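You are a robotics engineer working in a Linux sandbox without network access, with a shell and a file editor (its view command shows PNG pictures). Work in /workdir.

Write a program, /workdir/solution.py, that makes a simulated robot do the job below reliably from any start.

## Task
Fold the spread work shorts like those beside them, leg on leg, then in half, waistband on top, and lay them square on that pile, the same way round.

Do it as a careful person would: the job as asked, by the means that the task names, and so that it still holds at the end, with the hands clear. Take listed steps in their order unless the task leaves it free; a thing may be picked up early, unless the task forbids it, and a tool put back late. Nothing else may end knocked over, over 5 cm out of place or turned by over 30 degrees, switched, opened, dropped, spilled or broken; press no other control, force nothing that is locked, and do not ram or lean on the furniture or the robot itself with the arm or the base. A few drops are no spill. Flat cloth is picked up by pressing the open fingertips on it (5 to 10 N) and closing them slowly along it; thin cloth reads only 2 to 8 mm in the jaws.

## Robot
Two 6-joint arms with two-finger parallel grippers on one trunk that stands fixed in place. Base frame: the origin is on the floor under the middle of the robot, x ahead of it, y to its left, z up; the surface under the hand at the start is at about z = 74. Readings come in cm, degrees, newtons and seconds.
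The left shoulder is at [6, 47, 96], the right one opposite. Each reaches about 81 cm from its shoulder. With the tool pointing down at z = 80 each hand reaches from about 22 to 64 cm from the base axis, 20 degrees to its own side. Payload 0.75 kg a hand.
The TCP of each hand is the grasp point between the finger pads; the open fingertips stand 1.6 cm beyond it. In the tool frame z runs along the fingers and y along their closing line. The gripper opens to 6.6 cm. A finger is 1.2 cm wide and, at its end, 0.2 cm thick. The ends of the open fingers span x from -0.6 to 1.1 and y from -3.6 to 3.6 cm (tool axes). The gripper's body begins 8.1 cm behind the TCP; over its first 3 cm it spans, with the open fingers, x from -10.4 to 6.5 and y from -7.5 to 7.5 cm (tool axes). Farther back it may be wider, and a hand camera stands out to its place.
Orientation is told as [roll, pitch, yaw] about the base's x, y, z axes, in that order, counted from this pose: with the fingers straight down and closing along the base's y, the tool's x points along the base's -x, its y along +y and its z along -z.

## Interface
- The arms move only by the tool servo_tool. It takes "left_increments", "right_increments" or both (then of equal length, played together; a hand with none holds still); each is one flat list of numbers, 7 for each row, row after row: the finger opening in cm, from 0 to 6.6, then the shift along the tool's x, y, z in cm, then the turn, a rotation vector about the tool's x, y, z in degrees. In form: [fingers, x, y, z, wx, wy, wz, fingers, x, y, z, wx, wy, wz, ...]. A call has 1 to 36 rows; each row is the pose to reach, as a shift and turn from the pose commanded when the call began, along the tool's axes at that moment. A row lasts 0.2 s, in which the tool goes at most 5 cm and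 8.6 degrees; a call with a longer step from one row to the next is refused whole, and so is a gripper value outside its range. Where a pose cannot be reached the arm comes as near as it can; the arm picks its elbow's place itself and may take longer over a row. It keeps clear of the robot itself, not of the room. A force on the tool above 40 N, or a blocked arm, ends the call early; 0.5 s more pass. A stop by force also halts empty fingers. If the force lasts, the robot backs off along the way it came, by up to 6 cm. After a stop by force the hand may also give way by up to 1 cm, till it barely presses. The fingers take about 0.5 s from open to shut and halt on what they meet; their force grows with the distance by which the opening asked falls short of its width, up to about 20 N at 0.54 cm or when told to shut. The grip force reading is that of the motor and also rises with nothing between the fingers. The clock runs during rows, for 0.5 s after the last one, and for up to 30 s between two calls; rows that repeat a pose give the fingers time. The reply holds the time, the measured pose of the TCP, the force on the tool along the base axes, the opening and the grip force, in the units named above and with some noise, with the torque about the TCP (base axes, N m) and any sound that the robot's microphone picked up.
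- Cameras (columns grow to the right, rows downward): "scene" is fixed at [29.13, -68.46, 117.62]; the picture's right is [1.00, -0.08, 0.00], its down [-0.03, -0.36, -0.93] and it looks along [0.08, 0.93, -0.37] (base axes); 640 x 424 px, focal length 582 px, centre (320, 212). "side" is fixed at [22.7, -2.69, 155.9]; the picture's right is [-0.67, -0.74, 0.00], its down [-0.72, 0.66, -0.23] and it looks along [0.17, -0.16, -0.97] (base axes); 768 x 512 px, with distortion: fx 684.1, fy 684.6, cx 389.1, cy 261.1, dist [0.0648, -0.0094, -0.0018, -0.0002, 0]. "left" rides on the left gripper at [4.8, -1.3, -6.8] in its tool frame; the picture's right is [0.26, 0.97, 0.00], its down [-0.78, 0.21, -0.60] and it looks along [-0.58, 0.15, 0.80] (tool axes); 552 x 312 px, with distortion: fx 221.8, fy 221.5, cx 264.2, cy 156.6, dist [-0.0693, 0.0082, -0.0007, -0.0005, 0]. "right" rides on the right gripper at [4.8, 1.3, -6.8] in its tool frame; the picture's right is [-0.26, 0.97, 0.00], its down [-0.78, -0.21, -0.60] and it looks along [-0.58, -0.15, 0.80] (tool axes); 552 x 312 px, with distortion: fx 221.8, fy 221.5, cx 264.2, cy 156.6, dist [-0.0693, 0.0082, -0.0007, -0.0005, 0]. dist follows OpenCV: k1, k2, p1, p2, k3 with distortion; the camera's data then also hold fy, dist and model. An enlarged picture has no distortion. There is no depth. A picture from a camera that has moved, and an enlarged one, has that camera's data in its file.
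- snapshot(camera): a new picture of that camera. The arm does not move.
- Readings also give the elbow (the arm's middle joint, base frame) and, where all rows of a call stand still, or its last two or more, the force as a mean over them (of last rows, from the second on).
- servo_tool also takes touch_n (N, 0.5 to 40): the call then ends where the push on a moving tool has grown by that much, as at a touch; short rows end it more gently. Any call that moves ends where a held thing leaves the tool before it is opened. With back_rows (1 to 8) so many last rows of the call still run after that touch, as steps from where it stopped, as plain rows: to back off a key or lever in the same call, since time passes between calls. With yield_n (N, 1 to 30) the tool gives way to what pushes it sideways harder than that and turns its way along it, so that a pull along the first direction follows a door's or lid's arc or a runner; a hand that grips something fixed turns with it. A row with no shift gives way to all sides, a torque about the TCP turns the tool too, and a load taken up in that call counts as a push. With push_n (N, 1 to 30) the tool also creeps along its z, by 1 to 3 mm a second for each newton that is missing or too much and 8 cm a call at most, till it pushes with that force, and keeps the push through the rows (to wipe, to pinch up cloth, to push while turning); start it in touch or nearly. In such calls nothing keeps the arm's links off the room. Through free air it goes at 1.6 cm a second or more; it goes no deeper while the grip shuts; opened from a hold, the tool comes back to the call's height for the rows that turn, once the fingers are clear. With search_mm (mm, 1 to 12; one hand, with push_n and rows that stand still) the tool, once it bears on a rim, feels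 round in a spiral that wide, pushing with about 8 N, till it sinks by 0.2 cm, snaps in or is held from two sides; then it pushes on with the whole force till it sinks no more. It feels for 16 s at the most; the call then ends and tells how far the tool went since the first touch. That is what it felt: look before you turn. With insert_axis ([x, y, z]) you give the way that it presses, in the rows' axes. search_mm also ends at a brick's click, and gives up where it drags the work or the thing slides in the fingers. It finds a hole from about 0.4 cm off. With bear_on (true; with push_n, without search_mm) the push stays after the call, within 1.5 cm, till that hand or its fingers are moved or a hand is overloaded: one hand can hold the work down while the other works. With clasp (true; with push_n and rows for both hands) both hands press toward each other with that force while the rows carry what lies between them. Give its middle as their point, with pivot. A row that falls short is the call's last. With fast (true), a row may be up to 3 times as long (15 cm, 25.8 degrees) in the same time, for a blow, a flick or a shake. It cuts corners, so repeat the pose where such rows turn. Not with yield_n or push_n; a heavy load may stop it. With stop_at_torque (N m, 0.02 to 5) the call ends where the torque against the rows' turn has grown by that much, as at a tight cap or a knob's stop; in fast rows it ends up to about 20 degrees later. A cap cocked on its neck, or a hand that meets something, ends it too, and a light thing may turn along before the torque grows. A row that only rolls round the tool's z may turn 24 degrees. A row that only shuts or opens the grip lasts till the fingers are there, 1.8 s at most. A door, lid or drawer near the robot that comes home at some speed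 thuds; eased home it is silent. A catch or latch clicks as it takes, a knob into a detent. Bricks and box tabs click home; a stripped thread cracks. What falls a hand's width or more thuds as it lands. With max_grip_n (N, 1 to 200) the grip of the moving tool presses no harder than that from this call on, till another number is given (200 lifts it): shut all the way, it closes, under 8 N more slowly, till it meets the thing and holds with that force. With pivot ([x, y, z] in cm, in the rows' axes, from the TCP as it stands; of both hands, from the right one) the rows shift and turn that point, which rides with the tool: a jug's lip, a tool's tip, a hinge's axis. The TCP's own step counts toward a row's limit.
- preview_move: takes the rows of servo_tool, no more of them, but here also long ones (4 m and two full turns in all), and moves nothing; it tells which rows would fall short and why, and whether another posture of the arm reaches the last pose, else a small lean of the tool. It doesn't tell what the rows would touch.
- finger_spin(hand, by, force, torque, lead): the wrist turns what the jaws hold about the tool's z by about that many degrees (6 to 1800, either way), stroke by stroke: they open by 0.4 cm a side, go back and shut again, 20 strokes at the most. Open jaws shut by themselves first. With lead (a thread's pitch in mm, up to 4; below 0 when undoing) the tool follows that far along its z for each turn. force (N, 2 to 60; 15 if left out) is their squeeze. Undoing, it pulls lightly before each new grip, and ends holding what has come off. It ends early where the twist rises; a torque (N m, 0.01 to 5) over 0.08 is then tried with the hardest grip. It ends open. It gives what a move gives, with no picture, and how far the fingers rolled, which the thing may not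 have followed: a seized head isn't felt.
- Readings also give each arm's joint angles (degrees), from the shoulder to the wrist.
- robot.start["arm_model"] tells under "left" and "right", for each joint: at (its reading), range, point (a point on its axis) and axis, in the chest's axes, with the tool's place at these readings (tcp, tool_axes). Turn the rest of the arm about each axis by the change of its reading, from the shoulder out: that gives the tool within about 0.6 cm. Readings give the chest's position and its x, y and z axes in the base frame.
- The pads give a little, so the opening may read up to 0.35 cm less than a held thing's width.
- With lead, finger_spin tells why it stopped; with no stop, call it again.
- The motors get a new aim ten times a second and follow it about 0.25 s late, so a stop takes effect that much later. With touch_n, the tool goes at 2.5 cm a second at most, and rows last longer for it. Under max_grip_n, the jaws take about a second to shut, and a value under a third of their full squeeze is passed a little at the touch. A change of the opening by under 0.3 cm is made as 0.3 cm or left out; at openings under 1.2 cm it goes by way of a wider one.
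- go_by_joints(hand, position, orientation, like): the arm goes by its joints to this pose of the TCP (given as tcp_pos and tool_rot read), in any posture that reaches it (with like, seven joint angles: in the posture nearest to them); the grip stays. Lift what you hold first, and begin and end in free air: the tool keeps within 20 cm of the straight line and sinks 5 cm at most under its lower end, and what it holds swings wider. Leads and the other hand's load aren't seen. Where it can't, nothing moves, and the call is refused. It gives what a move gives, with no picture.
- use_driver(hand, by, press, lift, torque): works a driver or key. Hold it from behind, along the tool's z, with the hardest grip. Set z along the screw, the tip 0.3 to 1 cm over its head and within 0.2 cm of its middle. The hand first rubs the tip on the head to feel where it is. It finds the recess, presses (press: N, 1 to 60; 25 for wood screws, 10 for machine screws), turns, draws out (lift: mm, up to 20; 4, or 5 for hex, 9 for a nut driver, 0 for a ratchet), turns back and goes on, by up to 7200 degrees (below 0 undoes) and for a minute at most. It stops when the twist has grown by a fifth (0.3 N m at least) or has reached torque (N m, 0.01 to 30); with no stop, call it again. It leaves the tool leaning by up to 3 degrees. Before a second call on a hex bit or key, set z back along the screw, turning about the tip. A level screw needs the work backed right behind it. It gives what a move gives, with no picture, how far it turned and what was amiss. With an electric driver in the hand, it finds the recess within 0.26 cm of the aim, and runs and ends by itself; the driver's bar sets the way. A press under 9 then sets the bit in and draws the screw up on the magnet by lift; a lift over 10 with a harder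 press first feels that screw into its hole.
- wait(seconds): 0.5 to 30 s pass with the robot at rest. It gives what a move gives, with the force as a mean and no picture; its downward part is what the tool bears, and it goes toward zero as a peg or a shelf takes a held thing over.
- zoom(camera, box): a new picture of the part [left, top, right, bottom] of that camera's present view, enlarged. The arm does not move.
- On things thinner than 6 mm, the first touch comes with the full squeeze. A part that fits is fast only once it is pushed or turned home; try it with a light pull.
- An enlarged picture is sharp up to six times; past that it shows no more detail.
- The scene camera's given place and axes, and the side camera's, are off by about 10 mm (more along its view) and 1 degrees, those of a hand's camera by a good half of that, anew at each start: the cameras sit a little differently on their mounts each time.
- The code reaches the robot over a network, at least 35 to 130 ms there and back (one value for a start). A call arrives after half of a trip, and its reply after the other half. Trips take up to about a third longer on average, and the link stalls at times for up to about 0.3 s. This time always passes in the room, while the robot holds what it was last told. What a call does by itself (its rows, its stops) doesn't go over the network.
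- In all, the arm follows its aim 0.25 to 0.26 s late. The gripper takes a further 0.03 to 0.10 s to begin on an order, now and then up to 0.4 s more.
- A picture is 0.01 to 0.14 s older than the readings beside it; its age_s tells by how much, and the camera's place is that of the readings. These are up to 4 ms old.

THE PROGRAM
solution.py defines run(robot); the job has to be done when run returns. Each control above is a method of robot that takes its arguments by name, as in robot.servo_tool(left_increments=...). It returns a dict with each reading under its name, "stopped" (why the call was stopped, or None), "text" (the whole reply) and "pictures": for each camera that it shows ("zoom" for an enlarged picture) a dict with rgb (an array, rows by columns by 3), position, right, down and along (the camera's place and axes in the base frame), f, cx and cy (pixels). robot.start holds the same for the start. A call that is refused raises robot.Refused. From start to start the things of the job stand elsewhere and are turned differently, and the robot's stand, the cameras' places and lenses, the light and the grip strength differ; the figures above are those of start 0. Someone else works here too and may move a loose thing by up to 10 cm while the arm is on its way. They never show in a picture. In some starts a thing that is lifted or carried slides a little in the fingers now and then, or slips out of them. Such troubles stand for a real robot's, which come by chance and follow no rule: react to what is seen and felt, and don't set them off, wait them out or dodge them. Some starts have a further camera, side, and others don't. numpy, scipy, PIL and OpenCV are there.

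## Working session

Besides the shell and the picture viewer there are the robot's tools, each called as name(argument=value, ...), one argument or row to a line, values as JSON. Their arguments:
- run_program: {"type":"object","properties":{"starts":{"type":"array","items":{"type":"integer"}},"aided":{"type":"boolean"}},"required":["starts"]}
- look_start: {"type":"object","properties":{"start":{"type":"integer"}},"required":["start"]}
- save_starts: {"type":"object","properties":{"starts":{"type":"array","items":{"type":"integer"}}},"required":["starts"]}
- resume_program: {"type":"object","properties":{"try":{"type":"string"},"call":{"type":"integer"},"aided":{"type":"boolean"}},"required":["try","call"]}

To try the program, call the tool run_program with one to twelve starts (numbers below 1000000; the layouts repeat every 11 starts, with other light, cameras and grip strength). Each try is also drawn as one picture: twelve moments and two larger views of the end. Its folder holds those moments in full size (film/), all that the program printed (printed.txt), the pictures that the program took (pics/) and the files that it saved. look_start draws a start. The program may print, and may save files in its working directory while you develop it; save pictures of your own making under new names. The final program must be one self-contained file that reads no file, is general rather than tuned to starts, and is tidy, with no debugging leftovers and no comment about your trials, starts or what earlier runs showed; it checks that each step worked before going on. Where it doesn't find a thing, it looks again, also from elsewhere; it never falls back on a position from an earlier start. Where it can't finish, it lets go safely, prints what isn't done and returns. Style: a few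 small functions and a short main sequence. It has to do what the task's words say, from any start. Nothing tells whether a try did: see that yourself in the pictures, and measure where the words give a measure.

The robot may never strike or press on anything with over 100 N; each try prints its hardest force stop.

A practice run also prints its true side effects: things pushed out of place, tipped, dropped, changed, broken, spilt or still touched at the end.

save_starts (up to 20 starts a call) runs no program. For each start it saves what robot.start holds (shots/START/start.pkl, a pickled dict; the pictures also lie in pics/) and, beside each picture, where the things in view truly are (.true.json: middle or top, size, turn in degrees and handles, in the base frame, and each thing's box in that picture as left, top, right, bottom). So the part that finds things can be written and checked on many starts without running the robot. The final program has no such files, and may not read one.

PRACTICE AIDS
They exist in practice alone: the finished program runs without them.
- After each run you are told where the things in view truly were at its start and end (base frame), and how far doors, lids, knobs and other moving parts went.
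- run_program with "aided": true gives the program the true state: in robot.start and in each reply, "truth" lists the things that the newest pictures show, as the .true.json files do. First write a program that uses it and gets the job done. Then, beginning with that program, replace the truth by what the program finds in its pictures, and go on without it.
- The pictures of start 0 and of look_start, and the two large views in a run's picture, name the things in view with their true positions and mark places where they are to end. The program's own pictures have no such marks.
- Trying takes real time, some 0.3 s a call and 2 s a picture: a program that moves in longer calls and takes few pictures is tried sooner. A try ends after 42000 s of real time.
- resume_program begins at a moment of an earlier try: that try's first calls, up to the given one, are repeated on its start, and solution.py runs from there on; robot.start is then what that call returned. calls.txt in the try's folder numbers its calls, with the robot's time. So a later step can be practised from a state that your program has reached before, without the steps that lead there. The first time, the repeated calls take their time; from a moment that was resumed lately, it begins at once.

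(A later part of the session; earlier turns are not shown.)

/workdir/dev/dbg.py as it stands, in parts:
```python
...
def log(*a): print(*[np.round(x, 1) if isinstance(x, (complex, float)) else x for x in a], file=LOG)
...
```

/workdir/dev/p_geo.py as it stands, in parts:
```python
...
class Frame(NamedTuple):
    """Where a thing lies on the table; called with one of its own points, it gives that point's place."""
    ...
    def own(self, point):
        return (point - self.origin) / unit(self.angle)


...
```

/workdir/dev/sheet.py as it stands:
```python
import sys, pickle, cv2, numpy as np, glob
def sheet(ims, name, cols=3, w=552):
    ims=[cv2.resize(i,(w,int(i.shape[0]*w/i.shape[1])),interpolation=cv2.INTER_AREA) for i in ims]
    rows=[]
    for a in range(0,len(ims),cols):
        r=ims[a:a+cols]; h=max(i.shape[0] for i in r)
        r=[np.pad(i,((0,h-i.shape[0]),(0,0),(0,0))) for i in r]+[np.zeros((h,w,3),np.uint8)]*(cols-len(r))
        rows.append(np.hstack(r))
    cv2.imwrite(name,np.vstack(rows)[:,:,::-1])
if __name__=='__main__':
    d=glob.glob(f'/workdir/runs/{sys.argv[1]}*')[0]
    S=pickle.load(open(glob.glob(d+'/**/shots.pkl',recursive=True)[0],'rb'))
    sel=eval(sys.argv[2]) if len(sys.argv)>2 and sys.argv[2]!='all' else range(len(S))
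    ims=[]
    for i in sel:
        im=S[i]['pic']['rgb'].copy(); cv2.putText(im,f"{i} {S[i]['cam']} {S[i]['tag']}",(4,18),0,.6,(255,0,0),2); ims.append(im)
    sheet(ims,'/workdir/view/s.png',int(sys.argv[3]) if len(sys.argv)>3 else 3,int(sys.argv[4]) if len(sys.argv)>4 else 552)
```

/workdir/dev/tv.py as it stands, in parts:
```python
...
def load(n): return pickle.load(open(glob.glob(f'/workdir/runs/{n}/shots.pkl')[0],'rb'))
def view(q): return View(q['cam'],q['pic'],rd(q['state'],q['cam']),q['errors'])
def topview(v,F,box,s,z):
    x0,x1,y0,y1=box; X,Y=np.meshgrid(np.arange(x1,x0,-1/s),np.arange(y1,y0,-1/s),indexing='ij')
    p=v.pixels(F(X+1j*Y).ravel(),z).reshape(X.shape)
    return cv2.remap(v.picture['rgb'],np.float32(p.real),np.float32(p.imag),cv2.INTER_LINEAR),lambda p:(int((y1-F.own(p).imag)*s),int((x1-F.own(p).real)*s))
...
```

View /workdir/view/s.png

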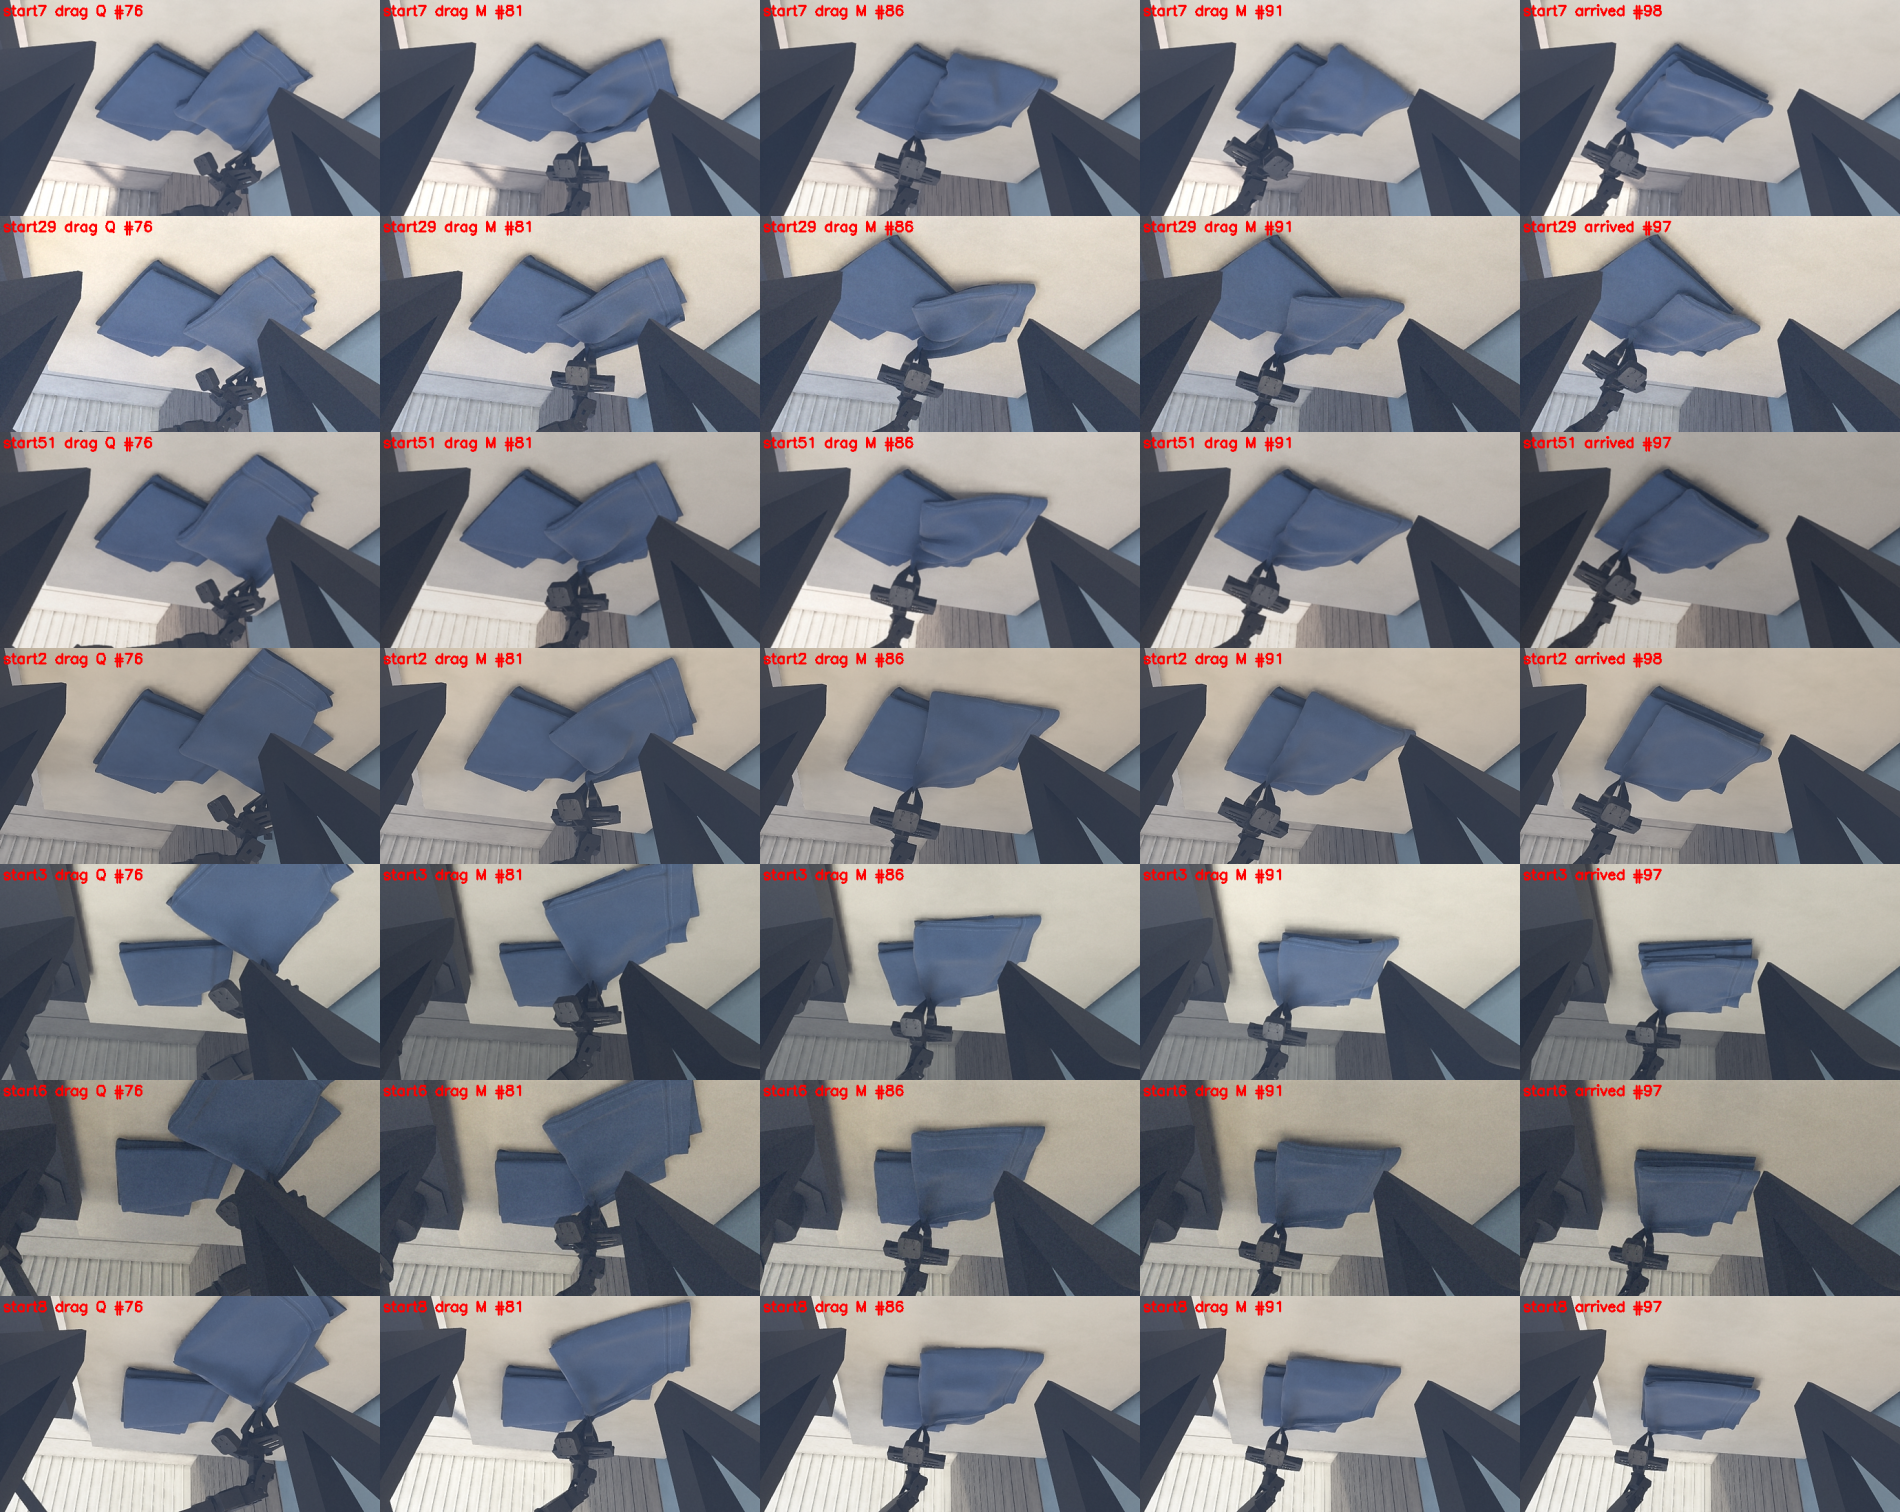

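```bash
cd /workdir && for s in 7 18 29 51 2 3 4 6 8 10 5; do echo "== $s $(grep variants runs/015_start$s/log.txt)"; python3 - <<EOF
import re
L=open('/workdir/runs/015_start$s/log.txt').read().split('\n'); out=''
for l in L:
    if l.startswith('  #'):
        g=re.findall(r'([LR]) \[[^]]*\] rot=\[[^]]*\] F=\[[^]]*\] gap=([\d.]+)',l); g=[h+v for h,v in g if float(v)<1.9]
        if g: out+=' '+'/'.join(g)+('p' if 'push' in l else '')
    elif l.startswith(('first','leg on leg','laid')): out+=' |'
print(out)
print([l[:150] for l in L if l.startswith(('packet','RESULT'))][:2])
EOF
done; python3 dev/an1.py 015_start4 015_start5 015_start10 | cut -c1-190
```

```text
== 7 variants 0 0 10
 L0.57p L0.27 L0.27 L0.27 | L0.6p L0.33 L0.33 L0.33 | L0.99/R0.48p L0.69/R0.45 L0.69/R0.45 L0.69/R0.45 L0.69/R0.45 L0.69/R0.45 | R0.45 R0.45 R0.42 R0.39 R0.42 R0.39 R0.42
['packet -1.7 neck (22.8+25.2j) corners [12.6-3.6j 14.5-6.1j 22.8+5.4j 22.7+9.3j]', 'RESULT [ 5.9 -9.j   5.3-15.5j 14.3 -3.7j 12.7 -0.7j 13.6+16.1j] rect [  5.3-15.5j  13.8+16.3j -11.7+15.9j -11.3-13.j ] top 82.0']
== 18 variants 2 2 10
 L0.34p L0.16 L0.16 L0.16 | L0.39p L0.26 L0.26 L0.26 | L0.83/R0.68p L0.73/R0.52 L0.73/R0.52 L0.73/R0.52 L0.73/R0.52 L0.7/R0.47 | R0.44 R0.44 R0.44 R0.42 R0.42 R0.42 R0.42
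['packet 2.7 neck (26.2+24.9j) corners [11.4 -2.1j 16.1 -5.5j 26.2 +5.1j 25.9+10.1j]', 'RESULT [ 2.5-11.4j  4.7-15.4j 14.2 -4.9j 14.  -0.2j 14.9+15.j ] rect [  4.7-15.4j  14.8+16.3j -12.7+16.4j -12. -13.4j] top 80.1']
== 29 variants 1 1 7
 L0.41p L0.4 L0.4 L0.4 | L0.4p L0.4 L0.4 L0.4 | L0.7/R0.86p L0.67/R0.83 L0.67/R0.83 L0.67/R0.79 L0.67/R0.79 L0.67/R0.77 | R0.72 R0.7 R0.7 R0.68 R0.68 R0.68
['packet -5.9 neck (22.1+24.4j) corners [ 9.6-3.5j 15.4-4.4j 22.1+7.8j 21.9+6.4j]', 'RESULT [-0.3-15.1j  5.2-17.7j 15.1 -6.1j 11.7 -9.5j 16.3 +7.8j] rect [  5.2-17.7j  16.5 +9.8j  -9.5+12.j  -14.1-12.6j] top 80.6']
== 51 variants 2 2 14
 L0.75p L0.45 L0.44 L0.44 | L0.68p L0.64 L0.62 L0.62 | L0.78/R0.86p L0.6/R0.79 L0.59/R0.79 L0.59/R0.78 L0.59/R0.77 L0.59/R0.78 | R0.75 R0.78 R0.78 R0.78 R0.78 R0.78
['packet 6.6 neck (26.3+23.9j) corners [10. -7.8j 15.2-6.2j 26.3+6.j  23.8+5.2j]', 'RESULT [ 0.8-15.5j  2.9-15.j  13.5 -4.1j 12.1 -5.j  16. +13.3j] rect [  2.9-15.j   15.7+14.j   -9.9+17.2j -14.8-10.5j] top 81.1']
== 2 variants 2 2 7
 L0.34p L0.32 L0.32 L0.32 | L0.67p L0.34 L0.34 L0.34 | L0.83/R0.86p L0.79/R0.67 L0.79/R0.67 L0.79/R0.63 L0.77/R0.63 L0.77/R0.63 | R0.59 R0.58 R0.58 R0.56 R0.56 R0.56 R0.56
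['packet -0.2 neck (24.4+25.7j) corners [10. -3.4j 15.2-5.2j 24.4+6.5j 24. +7.6j]', 'RESULT [ 3.8-15.1j  5.5-15.9j 14.  -3.9j 13.3 -4.1j 14.6+14.3j] rect [  5.5-15.9j  14.5+14.4j -12.1+15.3j -12.7-12.8j] top 80.5']
== 3 variants 0 1 14
 L0.48p L0.48 L0.48 L0.48 | L0.45p L0.21 L0.21 L0.21 | L0.72/R0.99p L0.45/R0.96 L0.45/R0.96 L0.45/R0.66 L0.42/R0.66 L0.42/R0.63 | R0.54 R0.54 R0.51 R0.51 R0.51 R0.51
['packet 2.3 neck (25.2+20.9j) corners [10.4-2.9j 16.1-4.1j 25.2+6.j  22.5+3.1j]', 'RESULT [ 5.4-13.6j  6.3-13.2j 14.6 -3.8j 11.4 -7.1j 14.6+10.5j] rect [-13.6-12.7j   6.3-13.2j  15. +12.8j -12.1+15.2j] top 81.2']
== 4 variants 2 2 10
 L0.46p L0.19 L0.19 L0.19 | L0.74p L0.4 L0.4 L0.4 | L0.69/R0.62p L0.43/R0.38 L0.43/R0.38 L0.43/R0.38 L0.42/R0.38 L0.42/R0.38 | R0.37 R0.37 R0.35 R0.35 R0.35 R0.35 R0.35
['packet -0.6 neck (23.9+24.1j) corners [ 9.9+2.6j 13.3-7.j  23.9+4.1j 24.7+8.7j]', 'RESULT [12.7 +4.j   4.2-15.4j 13.9 -4.8j 14.  -1.3j 15.6+15.j ] rect [  4.2-15.4j  15.5+15.7j -11.4+15.1j -12.3-11.3j] top 81.6']
== 6 variants 1 0 10
 L0.37p L0.33 L0.33 L0.33 | L0.67p L0.33 L0.33 L0.33 | L0.81/R0.78p L0.7/R0.74 L0.67/R0.74 L0.67/R0.7 L0.67/R0.7 L0.67/R0.7 | R0.7 R0.67 R0.67 R0.67 R0.67 R0.67
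['packet 1.4 neck (24.3+23.5j) corners [10.2-3.j  15.2-5.4j 24.3+6.j  22.2+4.5j]', 'RESULT [ 4.8-13.8j  5.6-14.7j 14.7 -2.8j 11.4 -5.2j 13.7+13.6j] rect [-13.5-12.2j   5.6-14.7j  14. +14.8j -13.1+14.7j] top 81.2']
== 8 variants 3 3 10
 L0.43p L0.31 L0.31 L0.31 | L0.74p L0.16 L0.16 L0.16 | L0.78/R0.78p L0.74/R0.62 L0.74/R0.47 L0.74/R0.47 L0.7/R0.47 L0.7/R0.43 | R0.43 R0.39 R0.39 R0.39 R0.39 R0.39
['packet 5.4 neck (25.6+24.5j) corners [ 8. +0.6j 13.5-6.7j 25.6+4.6j 23.5+7.7j]', 'RESULT [ 3.1 -9.4j  5.1-15.7j 14.9 -4.7j 12.5 -1.8j 15. +15.1j] rect [-11.6-12.8j   5.1-15.7j  14.8+15.5j -13.1+15.7j] top 80.7']
== 10 variants 3 3 14
 L0.0p L0.0 L0.0 | L0.1p L0.09 L0.09 L0.09 | L0.8/R0.42p L0.76/R0.41 L0.76/R0.41 L0.76/R0.39 L0.76/R0.39 L0.75/R0.39 | R0.37 R0.36 R0.36 R0.36 R0.36 R0.36
['packet -3.7 neck (22.7+25.8j) corners [ 8.7 +9.1j 14.6 -4.6j 22.7 +6.j  21.7+21.7j]', 'RESULT [11. +11.4j  5.6-16.j  14.1 -4.8j 12.4+11.3j 13.5+15.1j] rect [  5.6-16.j   13.1+18.8j -13.2+15.7j -11.8-13.9j] top 83.2']
== 5 variants 1 2 7
 L0.42p L0.32 L0.32 L0.32 | L0.59p L0.35 L0.35 L0.35 | L0.63/R0.35p L0.49/R0.28 L0.45/R0.28 L0.45/R0.28 L0.45/R0.28 L0.45/R0.28 | R0.17 R0.17 R0.14 R0.14 R0.14 R0.14 R0.14
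['packet -142.6 neck (-35.8-4.9j) corners [ -8.5 +4.4j -23.9 -8.3j -35.8-12.1j -24.2+10.j ]', 'RESULT [14.2 +0.7j  1.1+26.5j  8.7+36.4j 29.2 +6.3j 18.5+22.5j] rect [ 11. -14.2j  30.2 +6.8j   8.7+36.4j -11.1+17.6j] top 81.1']
015_start4 variants 2 2 10
  shifted     H+ (21.7+58j) H- (25.4-5.4j) W- (71.4+8.8j) W+ (70.1+48.2j) N (70.8+28.7j) z [74.2 74.5 74.5 75.  74.2] tip [42.9 43.1 99.5] gap 6.59 top 75.7
  nipped      H+ (23.3+58.8j) H- (24.9-4.4j) W- (71.7+8.8j) W+ (69.7+48.2j) N (71.4+28.7j) z [74.2 74.5 74.5 75.  74.2] tip [66.4 46.1 74.5] gap 0.46 top 75.6
  waist over  H+ (48.4+53.7j) H- (24.9-4.4j) W- (72.1+9.1j) W+ (71.3+13.4j) N (71.3+29j) z [74.6 74.4 74.5 76.4 74.2] tip [67.5 13.4 77. ] gap 0.19 top 77.1
  first       H+ (48.4+53.7j) H- (24.9-4.4j) W- (72.1+9.1j) W+ (71+13j) N (71.3+29j) z [74.6 74.4 74.5 76.8 74.2] tip [35.9 40.3 99.5] gap 6.59 top 77.1
  nipped      H+ (50.8+52.5j) H- (24.9-4.4j) W- (72.1+9.1j) W+ (70.7+13.3j) N (71.3+29j) z [74.3 74.4 74.5 76.9 74.2] tip [51.1 50.1 74.2] gap 0.74 top 77.1
  hem over    H+ (29.4+1.2j) H- (24.7-4.5j) W- (72.1+9.2j) W+ (70.1+10.7j) N (70.4+28.2j) z [76.5 74.3 74.5 76.6 76.1] tip [29.6 -0.6 77.4] gap 0.4 top 78.7
  leg on leg  H+ (28.1-0.3j) H- (24.7-4.5j) W- (72.1+9.2j) W+ (70.1+10.6j) N (70.5+28.5j) z [77.7 74.3 74.5 76.5 75.5] tip [ 35.8  29.9 101.5] gap 6.59 top 78.5
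015_start5 variants 1 2 7
  shifted     H+ (22.1+58.4j) H- (22.2-4.6j) W- (69.3+6.9j) W+ (70.1+46.4j) N (69.8+26.8j) z [74.2 74.5 74.5 75.  74.2] tip [42.8 43.2 99.6] gap 6.61 top 75.7
  nipped      H+ (23.1+58.8j) H- (22.4-3.7j) W- (70.4+7.6j) W+ (69.1+45.8j) N (70.5+27.4j) z [74.3 74.5 74.6 74.6 74.2] tip [68.3 43.9 74.3] gap 0.42 top 75.1
  waist over  H+ (47.7+52.4j) H- (22.4-3.7j) W- (70.4+7.6j) W+ (69.9+12.5j) N (70.7+27.1j) z [74.7 74.4 74.5 76.6 74.2] tip [68.2 11.1 77. ] gap 0.32 top 78.5
  first       H+ (47.7+52.4j) H- (22.4-3.7j) W- (70.4+7.5j) W+ (69.9+11.7j) N (70.7+27.1j) z [74.7 74.4 74.5 76.6 74.2] tip [35.9 40.6 99.3] gap 6.61 top 77.5
  nipped      H+ (50.3+50.5j) H- (22.4-3.7j) W- (70.4+7.5j) W+ (69.8+11.9j) N (70.7+27.1j) z [74.4 74.4 74.5 76.6 74.2] tip [50.3 48.5 74. ] gap 0.59 top 77.6
  hem over    H+ (26.8+1.1j) H- (22.4-3.7j) W- (70.4+7.5j) W+ (68.7+8.1j) N (70.1+25.6j) z [76.6 74.4 74.3 77.1 76.7] tip [27.3 -0.3 77.6] gap 0.35 top 79.0
  leg on leg  H+ (25.8+1.1j) H- (22.4-3.8j) W- (70.4+7.5j) W+ (68.7+8j) N (70.1+25.8j) z [76.  74.2 74.3 77.1 76.4] tip [ 35.9  30.  101.5] gap 6.54 top 78.0
015_start10 variants 3 3 14
  shifted     H+ (21.7+58.5j) H- (22-4.5j) W- (69.1+7.2j) W+ (69.8+46.6j) N (69.5+27.1j) z [74.2 74.5 74.5 75.  74.2] tip [43.  43.2 99.7] gap 6.6 top 75.7
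  nipped      H+ (22.9+59.1j) H- (21.9-3.8j) W- (69.5+7.2j) W+ (70.2+46.6j) N (70+27.1j) z [74.2 74.5 74.5 74.9 74.2] tip [66.7 45.2 74.5] gap 0.0 top 75.6
  waist over  H+ (22.9+59.1j) H- (21.9-3.8j) W- (69.7+7.3j) W+ (69.6+46.7j) N (69.9+27.2j) z [74.2 74.4 74.5 74.9 74.2] tip [66.3 11.2 77.7] gap 0.0 top 75.6
  first       H+ (22.9+59.1j) H- (21.9-3.8j) W- (69.7+7.3j) W+ (69.6+46.7j) N (69.9+27.2j) z [74.2 74.4 74.5 74.9 74.2] tip [35.8 40.  99.3] gap 6.6 top 75.6
  nipped      H+ (24.6+57.2j) H- (21.9-3.8j) W- (69.7+7.3j) W+ (69.6+46.7j) N (69.9+27.2j) z [75.5 74.4 74.5 74.9 74.2] tip [24.7 55.6 74.2] gap 0.1 top 75.6
  hem over    H+ (25.1+0.4j) H- (21.9-3.8j) W- (69.8+7.5j) W+ (58.4+34.3j) N (69.7+27.4j) z [77.2 74.4 74.5 75.  74.2] tip [25.9 -0.6 77.7] gap 0.09 top 78.3
  leg on leg  H+ (25.2+0j) H- (21.9-3.8j) W- (69.8+7.5j) W+ (58.4+34.3j) N (69.7+27.4j) z [76.  74.4 74.5 75.  74.2] tip [ 35.7  30.  101.1] gap 6.59 top 77.9
```

```bash
cd /workdir && grep -n -A22 "^def touch" dev/lib3.py dev/lib2.py | cut -d- -f3- | head -50; grep -n -A10 "^def nip" dev/lib*.py | cut -d- -f3-; for r in runs/011_*; do echo == $r; grep -E "^(nipped|carried|pinch|touch|swept|leg on leg|hem over|waist over)" $r/log.txt | cut -c1-230 | head -12; done | head -60
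```

```text
dev/lib2.py:101:def touch(b, T, g0, push=5, keep=None, shut=()):
    """T: hand -> pose with the fingertips on the cloth"""
    b.play({h: [(np.array([*b.cmd[h][0][:2], max(b.cmd[h][0][2], T[h][0][2] + 5)]), b.cmd[h][1], g0), up(T[h], 5, g0), up(T[h], 3), up(T[h], 2), up(T[h], 1.3)] for h in T}); b.show('near', T)
    ways = {}
    for h in T:
        p, R = b.cmd[h]; p = p + [*(T[h][0] - b.pos(h))[:2] * .7, 0] - R[:, 2] * [1, 1, 0] / -R[2, 2] * max(0, b.pos(h)[2] - T[h][0][2])
        k = np.array([*keep[h], 0]) if keep and h in keep else np.zeros(3)
        ways[h] = [(p, R, g0)] * 6
        if h in shut: ways[h] += [(p + k * (g0 - g) / 2, R, g) for g in np.linspace(g0, 0, 7)[1:]] + [(p + k * g0 / 2, R, 0)] * 2
    b.play(ways, push_n=push); b.show('touched', T)
    for h in T: p, R = b.cmd[h]; b.cmd[h] = (p + R[:, 2] * (p[2] - b.pos(h)[2] + .4) / -R[2, 2], R)
dev/lib3.py:6:def nip(b, h, xy, inward, g0=4.5, yaw=None, push=7):
    """pinch with the outer finger at xy, the inner one staying where it is"""
    inward = norm(inward); c = xy + inward * g0 / 2
    yaw = near_yaw(h, c, heading(inward)) if yaw is None else yaw
    p, R = flat(h, c, yaw); pe, Re = flat(h, c + inward * g0 / 2, yaw)
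    if Re[2, 2] > R[2, 2]: R = Re; p = np.array([*c, TABLE]) - 1.6 * R[:, 2]
    touch(b, {h: (p, R)}, g0, push=push, keep={h: inward}, shut=[h])
    return yaw, xy + inward * g0
def carry(b, h, goal, yaw0, yaw1, height, zend=79., n=20, roll=0, bow=0, **kw):
    p0, R0 = b.cmd[h]; d = goal - p0[:2]; way = []
    for k in range(1, n + 1):
== runs/011_start18
nipped {'centre': [46.9, 26.5, 74.2], 'top_z': 75.6, 'own_corners': [[23.8, 58.0, 74.3], [22.4, -4.6, 74.4], [70.5, 6.4, 74.5], [69.4, 43.3, 74.7]], 'lies_open': 1.0, 'neck': [70.9, 26.2, 74.2]}
waist over {'centre': [49.4, 19.3, 74.6], 'top_z': 77.3, 'own_corners': [[46.1, 51.5, 74.5], [22.4, -4.6, 74.4], [70.5, 6.3, 74.5], [67.7, 14.0, 75.6]], 'lies_open': 0.73, 'neck': [71.0, 25.1, 75.4]}
nipped {'centre': [49.5, 19.8, 74.6], 'top_z': 77.4, 'own_corners': [[45.9, 48.2, 75.3], [22.6, -4.6, 74.3], [70.7, 6.8, 74.6], [68.9, 14.9, 75.8]], 'lies_open': 0.73, 'neck': [70.8, 25.6, 75.1]}
hem over {'centre': [46.3, 12.4, 74.6], 'top_z': 77.8, 'own_corners': [[27.5, 3.4, 76.1], [22.6, -4.6, 74.2], [70.7, 6.8, 74.5], [68.0, 7.6, 77.8]], 'lies_open': 0.5, 'neck': [70.4, 25.3, 76.1]}
leg on leg {'centre': [46.3, 12.4, 74.6], 'top_z': 77.8, 'own_corners': [[26.2, 1.1, 77.3], [22.6, -4.7, 74.3], [70.7, 6.8, 74.5], [68.1, 7.6, 77.8]], 'lies_open': 0.5, 'neck': [70.4, 25.4, 76.0]}
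== runs/011_start29
nipped {'centre': [46.5, 26.5, 74.2], 'top_z': 75.8, 'own_corners': [[23.3, 58.0, 74.3], [22.1, -4.6, 74.4], [70.2, 6.4, 74.5], [69.0, 43.6, 74.7]], 'lies_open': 1.0, 'neck': [70.5, 26.2, 74.2]}
waist over {'centre': [49.1, 19.1, 74.6], 'top_z': 77.5, 'own_corners': [[46.3, 51.0, 74.5], [22.1, -4.6, 74.4], [70.2, 6.4, 74.5], [66.3, 13.9, 75.5]], 'lies_open': 0.73, 'neck': [70.6, 25.1, 75.5]}
nipped {'centre': [49.1, 19.6, 74.6], 'top_z': 77.8, 'own_corners': [[45.7, 48.2, 74.2], [22.3, -4.7, 74.3], [70.1, 7.0, 74.5], [67.3, 15.0, 75.8]], 'lies_open': 0.72, 'neck': [70.3, 25.7, 75.2]}
hem over {'centre': [45.9, 12.7, 74.6], 'top_z': 78.3, 'own_corners': [[26.5, 3.4, 75.5], [22.3, -4.7, 74.2], [70.1, 7.0, 74.5], [67.4, 8.5, 78.3]], 'lies_open': 0.5, 'neck': [70.0, 25.7, 75.9]}
leg on leg {'centre': [46.0, 12.5, 74.6], 'top_z': 78.5, 'own_corners': [[25.6, -0.3, 78.5], [22.4, -4.7, 74.3], [70.1, 7.0, 74.5], [67.5, 8.4, 78.3]], 'lies_open': 0.5, 'neck': [70.0, 25.7, 75.8]}
== runs/011_start51
nipped {'centre': [46.7, 26.7, 74.2], 'top_z': 75.9, 'own_corners': [[23.4, 58.1, 74.3], [22.3, -4.4, 74.4], [70.4, 6.7, 74.5], [68.6, 43.9, 74.8]], 'lies_open': 1.0, 'neck': [70.7, 26.6, 74.2]}
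waist over {'centre': [49.2, 19.5, 74.6], 'top_z': 77.5, 'own_corners': [[45.7, 52.1, 74.4], [22.3, -4.4, 74.4], [70.4, 6.7, 74.5], [67.6, 14.3, 75.5]], 'lies_open': 0.74, 'neck': [70.7, 24.6, 76.0]}
nipped {'centre': [49.4, 19.7, 74.6], 'top_z': 77.5, 'own_corners': [[45.8, 48.5, 75.1], [22.3, -4.4, 74.4], [70.4, 6.7, 74.5], [69.6, 13.7, 75.7]], 'lies_open': 0.73, 'neck': [70.7, 24.7, 75.8]}
hem over {'centre': [46.2, 12.4, 74.6], 'top_z': 77.6, 'own_corners': [[26.7, 3.0, 75.8], [22.3, -4.4, 74.4], [70.4, 6.6, 74.4], [67.3, 5.9, 77.5]], 'lies_open': 0.5, 'neck': [70.7, 24.3, 76.1]}
leg on leg {'centre': [46.2, 12.4, 74.5], 'top_z': 77.6, 'own_corners': [[23.2, -2.9, 77.1], [22.3, -4.4, 74.3], [70.4, 6.6, 74.4], [67.3, 5.9, 77.5]], 'lies_open': 0.5, 'neck': [70.7, 24.4, 76.0]}
== runs/011_start62
nipped {'centre': [46.6, 26.5, 74.2], 'top_z': 76.0, 'own_corners': [[23.6, 58.0, 74.3], [22.0, -4.4, 74.4], [70.1, 6.3, 74.6], [68.4, 43.2, 74.8]], 'lies_open': 1.0, 'neck': [70.5, 26.1, 74.2]}
waist over {'centre': [49.0, 19.9, 74.6], 'top_z': 77.5, 'own_corners': [[45.0, 52.9, 74.5], [22.0, -4.4, 74.4], [70.1, 6.3, 74.5], [67.7, 14.5, 75.5]], 'lies_open': 0.75, 'neck': [70.7, 25.3, 75.1]}
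nipped {'centre': [49.1, 20.2, 74.6], 'top_z': 77.6, 'own_corners': [[44.8, 48.9, 75.4], [22.0, -4.4, 74.4], [70.1, 6.3, 74.5], [68.8, 14.6, 75.6]], 'lies_open': 0.75, 'neck': [70.7, 25.4, 75.0]}
hem over {'centre': [46.1, 13.0, 74.6], 'top_z': 78.2, 'own_corners': [[26.4, 4.1, 76.7], [22.0, -4.4, 74.3], [70.1, 6.3, 74.5], [66.7, 7.8, 77.7]], 'lies_open': 0.51, 'neck': [70.6, 25.3, 75.5]}
leg on leg {'centre': [46.0, 13.0, 74.5], 'top_z': 77.7, 'own_corners': [[23.1, -2.4, 76.6], [22.0, -4.4, 74.3], [70.1, 6.3, 74.5], [66.7, 7.8, 77.7]], 'lies_open': 0.52, 'neck': [70.6, 25.3, 75.4]}
== runs/011_start7
nipped {'centre': [46.7, 26.5, 74.2], 'top_z': 75.5, 'own_corners': [[23.3, 57.8, 74.3], [22.3, -4.7, 74.4], [70.4, 6.5, 74.5], [68.9, 43.4, 74.8]], 'lies_open': 1.0, 'neck': [70.6, 26.3, 74.2]}
waist over {'centre': [49.1, 19.4, 74.6], 'top_z': 77.4, 'own_corners': [[45.2, 52.4, 74.5], [22.3, -4.7, 74.4], [70.4, 6.5, 74.6], [68.1, 13.4, 75.7]], 'lies_open': 0.74, 'neck': [70.6, 23.9, 76.1]}
nipped {'centre': [49.2, 19.7, 74.6], 'top_z': 77.2, 'own_corners': [[45.4, 48.6, 75.3], [22.3, -4.7, 74.4], [70.4, 6.4, 74.5], [69.2, 12.5, 75.5]], 'lies_open': 0.74, 'neck': [70.6, 24.0, 76.0]}
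hem over {'centre': [46.0, 12.3, 74.7], 'top_z': 78.0, 'own_corners': [[26.6, 2.7, 76.7], [22.3, -4.7, 74.4], [70.4, 6.4, 74.5], [66.3, 6.3, 77.9]], 'lies_open': 0.5, 'neck': [70.5, 23.7, 76.2]}
leg on leg {'centre': [46.0, 12.4, 74.6], 'top_z': 77.9, 'own_corners': [[23.2, -2.9, 77.3], [22.3, -4.7, 74.3], [70.4, 6.4, 74.5], [66.3, 6.3, 77.9]], 'lies_open': 0.5, 'neck': [70.5, 23.7, 76.2]}
== runs/011_start84
nipped {'centre': [46.9, 26.5, 74.2], 'top_z': 75.7, 'own_corners': [[23.6, 57.9, 74.3], [22.5, -4.6, 74.4], [70.6, 6.5, 74.5], [69.0, 43.6, 74.7]], 'lies_open': 1.0, 'neck': [70.8, 26.3, 74.2]}
waist over {'centre': [49.4, 19.1, 74.6], 'top_z': 77.2, 'own_corners': [[46.2, 51.6, 74.5], [22.5, -4.6, 74.4], [70.6, 6.5, 74.6], [67.8, 13.2, 75.5]], 'lies_open': 0.73, 'neck': [70.8, 24.0, 76.1]}
nipped {'centre': [49.5, 19.4, 74.6], 'top_z': 77.5, 'own_corners': [[46.2, 47.6, 75.4], [22.5, -4.6, 74.4], [70.6, 6.5, 74.5], [69.3, 13.0, 75.6]], 'lies_open': 0.73, 'neck': [70.8, 24.1, 76.0]}
hem over {'centre': [46.3, 12.0, 74.6], 'top_z': 78.1, 'own_corners': [[27.0, 2.2, 76.3], [22.5, -4.6, 74.4], [70.6, 6.4, 74.4], [67.3, 5.8, 77.9]], 'lies_open': 0.5, 'neck': [70.7, 23.9, 76.3]}
leg on leg {'centre': [46.3, 11.9, 74.5], 'top_z': 77.9, 'own_corners': [[25.2, -3.0, 77.6], [22.5, -4.7, 74.3], [70.6, 6.4, 74.4], [67.4, 5.8, 77.9]], 'lies_open': 0.51, 'neck': [70.7, 23.9, 76.2]}
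```

```bash
cd /workdir && for r in 18 29 51 62 7 84; do echo == $r; grep -E "touched|carried|near|swept" runs/011_start$r/log.txt | sed -n 3,9p| cut -c1-200; done | head -34
```

```text
== 18
[near] t=15.6 left p=[66.9 41.9 76.2] cmd-p=[0.6 0.2 0.7] rot=[ -0.9 -10.9 -37.6] dR=[-0.2 -1.7  0.6] F=[-18.   -0.2   4.2] gap=4.5
[touched] t=19.0 left p=[67.5 41.6 76.1] cmd-p=[-1.1 -1.   0.8] rot=[  0.7 -13.2 -36.3] dR=[-0.   1.1 -1.1] F=[5.4 3.1 8.9] gap=0.65
[carried] t=24.2 left p=[66.1 12.2 77.4] cmd-p=[-0.4 -0.5  1.2] rot=[-17.5 -27.4   4.7] dR=[-0.5 -0.6 -0.4] F=[0.2 1.8 4.2] gap=0.42
[near] t=31.7 left p=[44.8 47.2 76.3] cmd-p=[0.5 0.3 0.6] rot=[ -0.2   1.2 -10.2] dR=[-0.  -1.2 -0.2] F=[-7.5  0.3  3.4] gap=4.5
[touched] t=35.1 left p=[45.7 46.  75.8] cmd-p=[-0.4 -0.6  1.1] rot=[ 0.2 -0.1 -9.6] dR=[-0.2  0.1 -0.8] F=[ 4.2  4.  12.3] gap=0.36
[carried] t=40.2 left p=[26.5  0.9 77.8] cmd-p=[-0.4 -0.8  0.6] rot=[  1.1   0.8 -14.6] dR=[-1.3 -0.5 -0.4] F=[-3.2 11.9  1.9] gap=0.36
[swept] t=42.9 left p=[25.3 -5.6 84. ] cmd-p=[ 0.5 -0.3  2.4] rot=[  2.4   1.7 -15.1] dR=[-2.8 -1.   0.1] F=[-0.8  0.2 -4.6] gap=6.55
== 29
[near] t=15.2 left p=[66.5 42.2 76.2] cmd-p=[0.7 0.1 0.6] rot=[ -0.9  -9.9 -37. ] dR=[-0.1 -1.6  0.4] F=[-18.    1.4   3.4] gap=4.5
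[touched] t=18.5 left p=[67.1 41.8 76. ] cmd-p=[-0.9 -1.1  0.8] rot=[  0.8 -12.  -35.9] dR=[-0.2  1.1 -1.1] F=[-2.4  2.3  9.2] gap=0.65
[carried] t=23.5 left p=[65.5 12.1 77.3] cmd-p=[ 0.2 -0.4  1.3] rot=[-24.3 -19.   24. ] dR=[-0.9 -1.2  0.1] F=[-16.6  11.8   3.6] gap=0.41
[near] t=30.6 left p=[45.1 46.5 76.4] cmd-p=[0.5 0.3 0.5] rot=[  0.    1.1 -10. ] dR=[-0.2 -1.1  0.1] F=[-5.7  0.1  3.3] gap=4.5
[touched] t=34.0 left p=[45.8 45.5 75.8] cmd-p=[-0.3 -0.7  1.1] rot=[ 0.1  0.1 -9.4] dR=[-0.1 -0.1 -0.5] F=[ 1.2  3.4 10.6] gap=0.56
[carried] t=39.1 left p=[26.1  0.9 77.9] cmd-p=[-0.4 -0.7  0.5] rot=[  1.3   0.9 -14.6] dR=[-1.5 -0.5 -0.4] F=[-2.9 12.5  1.3] gap=0.5
[swept] t=41.7 left p=[24.3 -9.5 84.2] cmd-p=[0.  0.  0.5] rot=[  1.5   0.7 -15. ] dR=[-1.  -0.3 -0. ] F=[-3.2  5.5  0.2] gap=6.59
== 51
[near] t=15.4 left p=[66.8 42.7 76.3] cmd-p=[ 0.5 -0.2  0.6] rot=[ -0.5 -10.1 -37. ] dR=[-0.5 -1.5  0.2] F=[-9.6 -0.5  2.3] gap=4.5
[touched] t=18.9 left p=[67.1 42.1 76. ] cmd-p=[-0.9 -1.6  0.8] rot=[  0.7 -12.5 -36. ] dR=[ 0.   1.2 -1. ] F=[14.1  3.2  8.5] gap=0.65
[carried] t=24.0 left p=[65.7 12.7 77.4] cmd-p=[ 0.1 -1.2  1.2] rot=[ -5.8 -30.  -18.4] dR=[-0.9 -1.3 -0.1] F=[-17.1  11.    4.4] gap=0.43
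[near] t=31.5 left p=[44.5 48.3 76.3] cmd-p=[ 0.4 -0.4  0.6] rot=[-0.1  0.9 -9.9] dR=[-0.1 -0.9 -0.1] F=[-4.5  1.2  2.8] gap=4.5
[touched] t=34.9 left p=[45.3 46.6 75.8] cmd-p=[-0.5 -1.2  1.1] rot=[ 0.5 -0.3 -9.3] dR=[-0.4  0.4 -0.7] F=[ 4.1  4.  11.6] gap=0.74
[carried] t=40.0 left p=[26.1  1.1 77.5] cmd-p=[-0.2 -1.2  0.9] rot=[  1.2   0.9 -14.6] dR=[-1.4 -0.6 -0.4] F=[-4.5 11.3  2.4] gap=0.36
[swept] t=42.7 left p=[24.9 -8.8 85.4] cmd-p=[ 0.1 -0.3  1. ] rot=[  1.2   0.8 -15. ] dR=[-1.4 -0.5  0. ] F=[-5.8 17.   1. ] gap=6.6
== 62
[near] t=15.3 left p=[66.5 42.5 76.1] cmd-p=[ 0.5 -0.4  0.7] rot=[ -0.8  -8.7 -36.9] dR=[-0.4 -1.9 -0. ] F=[-18.8   1.2   3.9] gap=4.5
[touched] t=18.8 left p=[66.9 41.6 76. ] cmd-p=[-1.  -1.6  0.9] rot=[  0.9 -11.  -35.8] dR=[-0.4  0.9 -1.4] F=[14.1  1.6  9.1] gap=0.61
[carried] t=23.9 left p=[65.4 13.2 77.3] cmd-p=[ 0.2 -0.9  1.3] rot=[ -5.2 -28.2 -18.4] dR=[-0.9 -1.2 -0.3] F=[-17.7   9.5   4.2] gap=0.58
[near] t=31.5 left p=[44.  49.  76.6] cmd-p=[ 0.3 -0.3  0.3] rot=[-0.2  0.3 -9.8] dR=[ 0.1 -0.3 -0.4] F=[-0.4 -0.4  3.1] gap=4.46
[touched] t=35.0 left p=[44.3 47.3 75.8] cmd-p=[-0.3 -1.   1.1] rot=[ 0.4 -0.1 -9.6] dR=[-0.4  0.2 -0.6] F=[ 2.5  4.7 10.8] gap=0.47
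[carried] t=40.2 left p=[25.7  2.2 77.8] cmd-p=[-0.3 -1.1  0.6] rot=[  1.2   0.8 -14.7] dR=[-1.4 -0.5 -0.3] F=[-3.6  9.9  1.4] gap=0.47
[swept] t=42.7 left p=[24.3 -7.1 83.8] cmd-p=[ 0.3 -0.8  2.6] rot=[  2.3   1.6 -15.2] dR=[-2.6 -0.9  0.2] F=[ 0.3  0.9 -4. ] gap=6.55
== 7
[near] t=15.2 left p=[67.  42.1 76.5] cmd-p=[0.4 0.2 0.4] rot=[ -0.4 -10.7 -37.1] dR=[-0.4 -1.2  0.1] F=[-3.1 -0.5  2.4] gap=4.5
```

```bash
cd /workdir && python3 - <<'EOF'
import sys; sys.path.insert(0,'dev')
from tv import *
ims=[]
for s in [7,18,29,51,1,2,3,4,5,6,8,10]:
    S=load(f'015_start{s}'); Q=[q for q in S if q['tag']=='pile']
    for q in Q[-1:]:
        P=sorted([t for t in q['truth'] if 'own_corners' not in t],key=lambda t:-t['centre'][2])
        if len(P)<2: print(s,'none',P); ims.append(q['pic']['rgb'][:,100:412]); continue
        F=[Frame(complex(*t['centre'][:2]),t['yaw']+90) for t in P]
        print(s,F[0],np.round(F[0].own(F[1].origin),1),F[1].angle-F[0].angle,[t['size'] for t in P])
        im,f=topview(view(q),F[0],(-20,20,-20,20),8,77.2)
        for G,c in zip(F,[(255,0,0),(0,255,0)]): cv2.polylines(im,[np.array([f(G(p)) for p in (13.9+15.85j,13.9-15.85j,-13.9-15.85j,-13.9+15.85j)])],True,c,1)
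        ims.append(im)
sheet(ims,'view/s.png',4,320)
EOF
```

```text
7 Frame(origin=(49.8-45.9j), angle=-19.0) (-1.3+1.3j) -3.0 [[31.7, 27.8, 1.6], [31.7, 27.8, 1.6]]
18 Frame(origin=(49.7-45.9j), angle=-19.0) (-1.2+1.3j) -3.0 [[31.7, 27.8, 1.6], [31.7, 27.8, 1.6]]
29 Frame(origin=(49.8-45.9j), angle=-19.0) (-1.3+1.3j) -3.0 [[31.7, 27.8, 1.6], [31.7, 27.8, 1.6]]
51 Frame(origin=(49.7-45.9j), angle=-19.0) (-1.2+1.3j) -3.0 [[31.7, 27.8, 1.6], [31.7, 27.8, 1.6]]
1 none []
2 Frame(origin=(49.2-42.6j), angle=-15.0) (-1.4+1.1j) -2.0 [[31.7, 27.8, 1.6], [31.7, 27.8, 1.6]]
3 Frame(origin=(41.8-58.3j), angle=12.0) (-1.6+0.5j) -2.0 [[31.7, 27.8, 1.6], [31.7, 27.8, 1.6]]
4 Frame(origin=(52-43.3j), angle=1.0) (-2-0.3j) -3.0 [[31.7, 27.8, 1.6], [31.7, 27.8, 1.6]]
5 Frame(origin=(54-48.7j), angle=-15.0) (-1.3+1.1j) -3.0 [[31.7, 27.8, 1.6], [31.7, 27.8, 1.6]]
6 Frame(origin=(41.3-52.9j), angle=4.0) (-1.9+0.1j) -2.0 [[31.7, 27.8, 1.6], [31.7, 27.8, 1.6]]
8 Frame(origin=(43.8-64.2j), angle=1.0) (-2-0.2j) -3.0 [[31.7, 27.8, 1.6], [31.7, 27.8, 1.6]]
10 Frame(origin=(40.9-44.2j), angle=-9.0) (-1.7+0.7j) -2.0 [[31.7, 27.8, 1.6], [31.7, 27.8, 1.6]]
```

View /workdir/view/s.png

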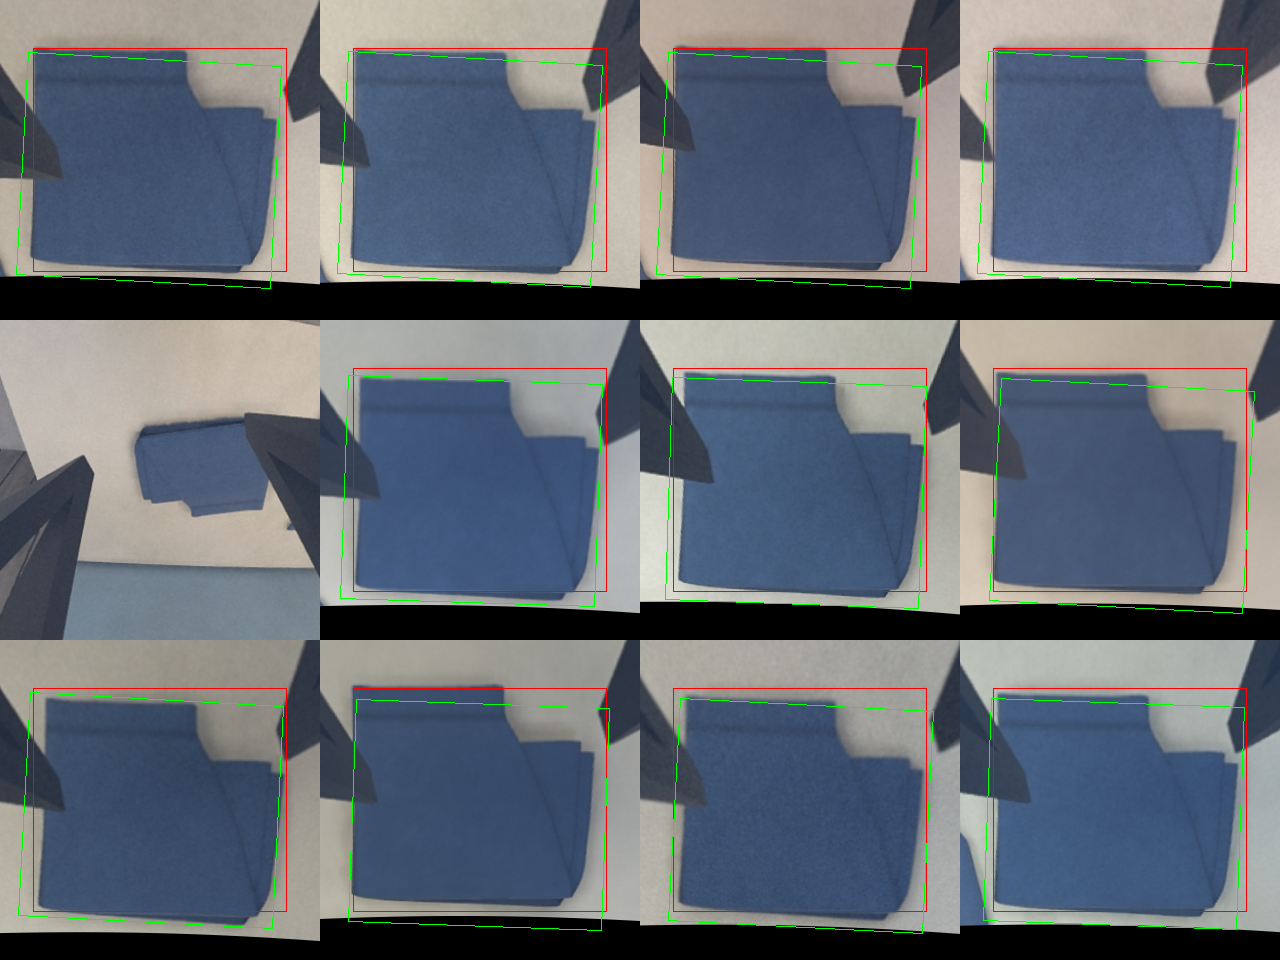

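```bash
cd /workdir && python3 - <<'EOF'
import sys; sys.path.insert(0,'dev')
from tv import *
ims=[]
q=[q for q in load('015_start51') if q['cam']=='scene'][0]; im=q['pic']['rgb']; ims.append(cv2.resize(im[200:350,400:640],None,fx=4,fy=4,interpolation=cv2.INTER_CUBIC))
q=[q for q in load('015_start3') if q['zoom']][0]; im=q['pic']['rgb']; h,w=im.shape[:2]; print(im.shape, {k:v for k,v in q['pic'].items() if k!='rgb'}); ims.append(cv2.resize(im[int(.28*h):int(.72*h),int(.25*w):int(.67*w)],(960,600),interpolation=cv2.INTER_CUBIC))
print(q['truth'])
sheet(ims,'view/s.png',2,800)
EOF
ls shots/7/pics; python3 -c "
import json,glob
for f in glob.glob('/workdir/shots/*/pics/*.true.json')[:400]:
    d=json.load(open(f))
    if any('folded' in t['name'] for t in d['things']) or len(d)>1: print(f,d); break
"
```

```text
(315, 552, 3) {'position': array([ 33.22,   7.99, 118.39]), 'right': array([ 0.9963,  0.0768, -0.0372]), 'down': array([ 0.0737, -0.5537,  0.8294]), 'along': array([ 0.0431, -0.8292, -0.5574]), 'f': 418.3, 'cx': 247.3, 'cy': 170.2, 'age_s': 0.032}
[{'name': 'blue work shorts', 'centre': [52.4, -26.3, 75.6], 'corners': [[62.5, -40.0, 80.0], [68.8, -26.1, 74.2], [48.5, -6.6, 75.7], [35.2, -30.6, 75.4]], 'top_z': 84.2, 'own_corners': [[65.0, -30.5, 74.1], [68.8, -26.1, 74.2], [63.5, -13.7, 74.2], [64.9, -17.6, 77.7]], 'lies_open': 0.3, 'neck': [50.1, -7.6, 76.2]}, {'name': 'folded blue shorts', 'centre': [41.8, -58.3, 76.4], 'size': [31.7, 27.8, 1.6], 'yaw': -78.0, 'tilt': 0, 'foot_top_z': [75.6, 77.2]}, {'name': 'folded blue shorts', 'centre': [40.1, -58.1, 74.8], 'size': [31.7, 27.8, 1.6], 'yaw': -80.0, 'tilt': 0, 'foot_top_z': [73.7, 75.8]}]
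000_left.json
000_left.png
000_left.true.json
000_right.json
000_right.png
000_right.true.json
000_scene.json
000_scene.png
000_scene.true.json
000_side.json
000_side.png
000_side.true.json
/workdir/shots/3/pics/000_side.true.json {'time_s': 0.0, 'things': [{'name': 'blue work shorts', 'centre': [42.6, 2.1, 74.3], 'corners': [[18.6, -29.5, 74.6], [66.6, -17.9, 74.7], [66.8, 21.4, 75.1], [19.0, 33.9, 74.6]], 'top_z': 75.9, 'own_corners': [[19.0, 33.9, 74.6], [18.6, -29.5, 74.6], [66.6, -17.9, 74.7], [66.8, 21.4, 75.1]], 'lies_open': 1.0, 'neck': [66.8, 1.9, 74.2], 'box': [128, 164, 695, 525]}]}
```

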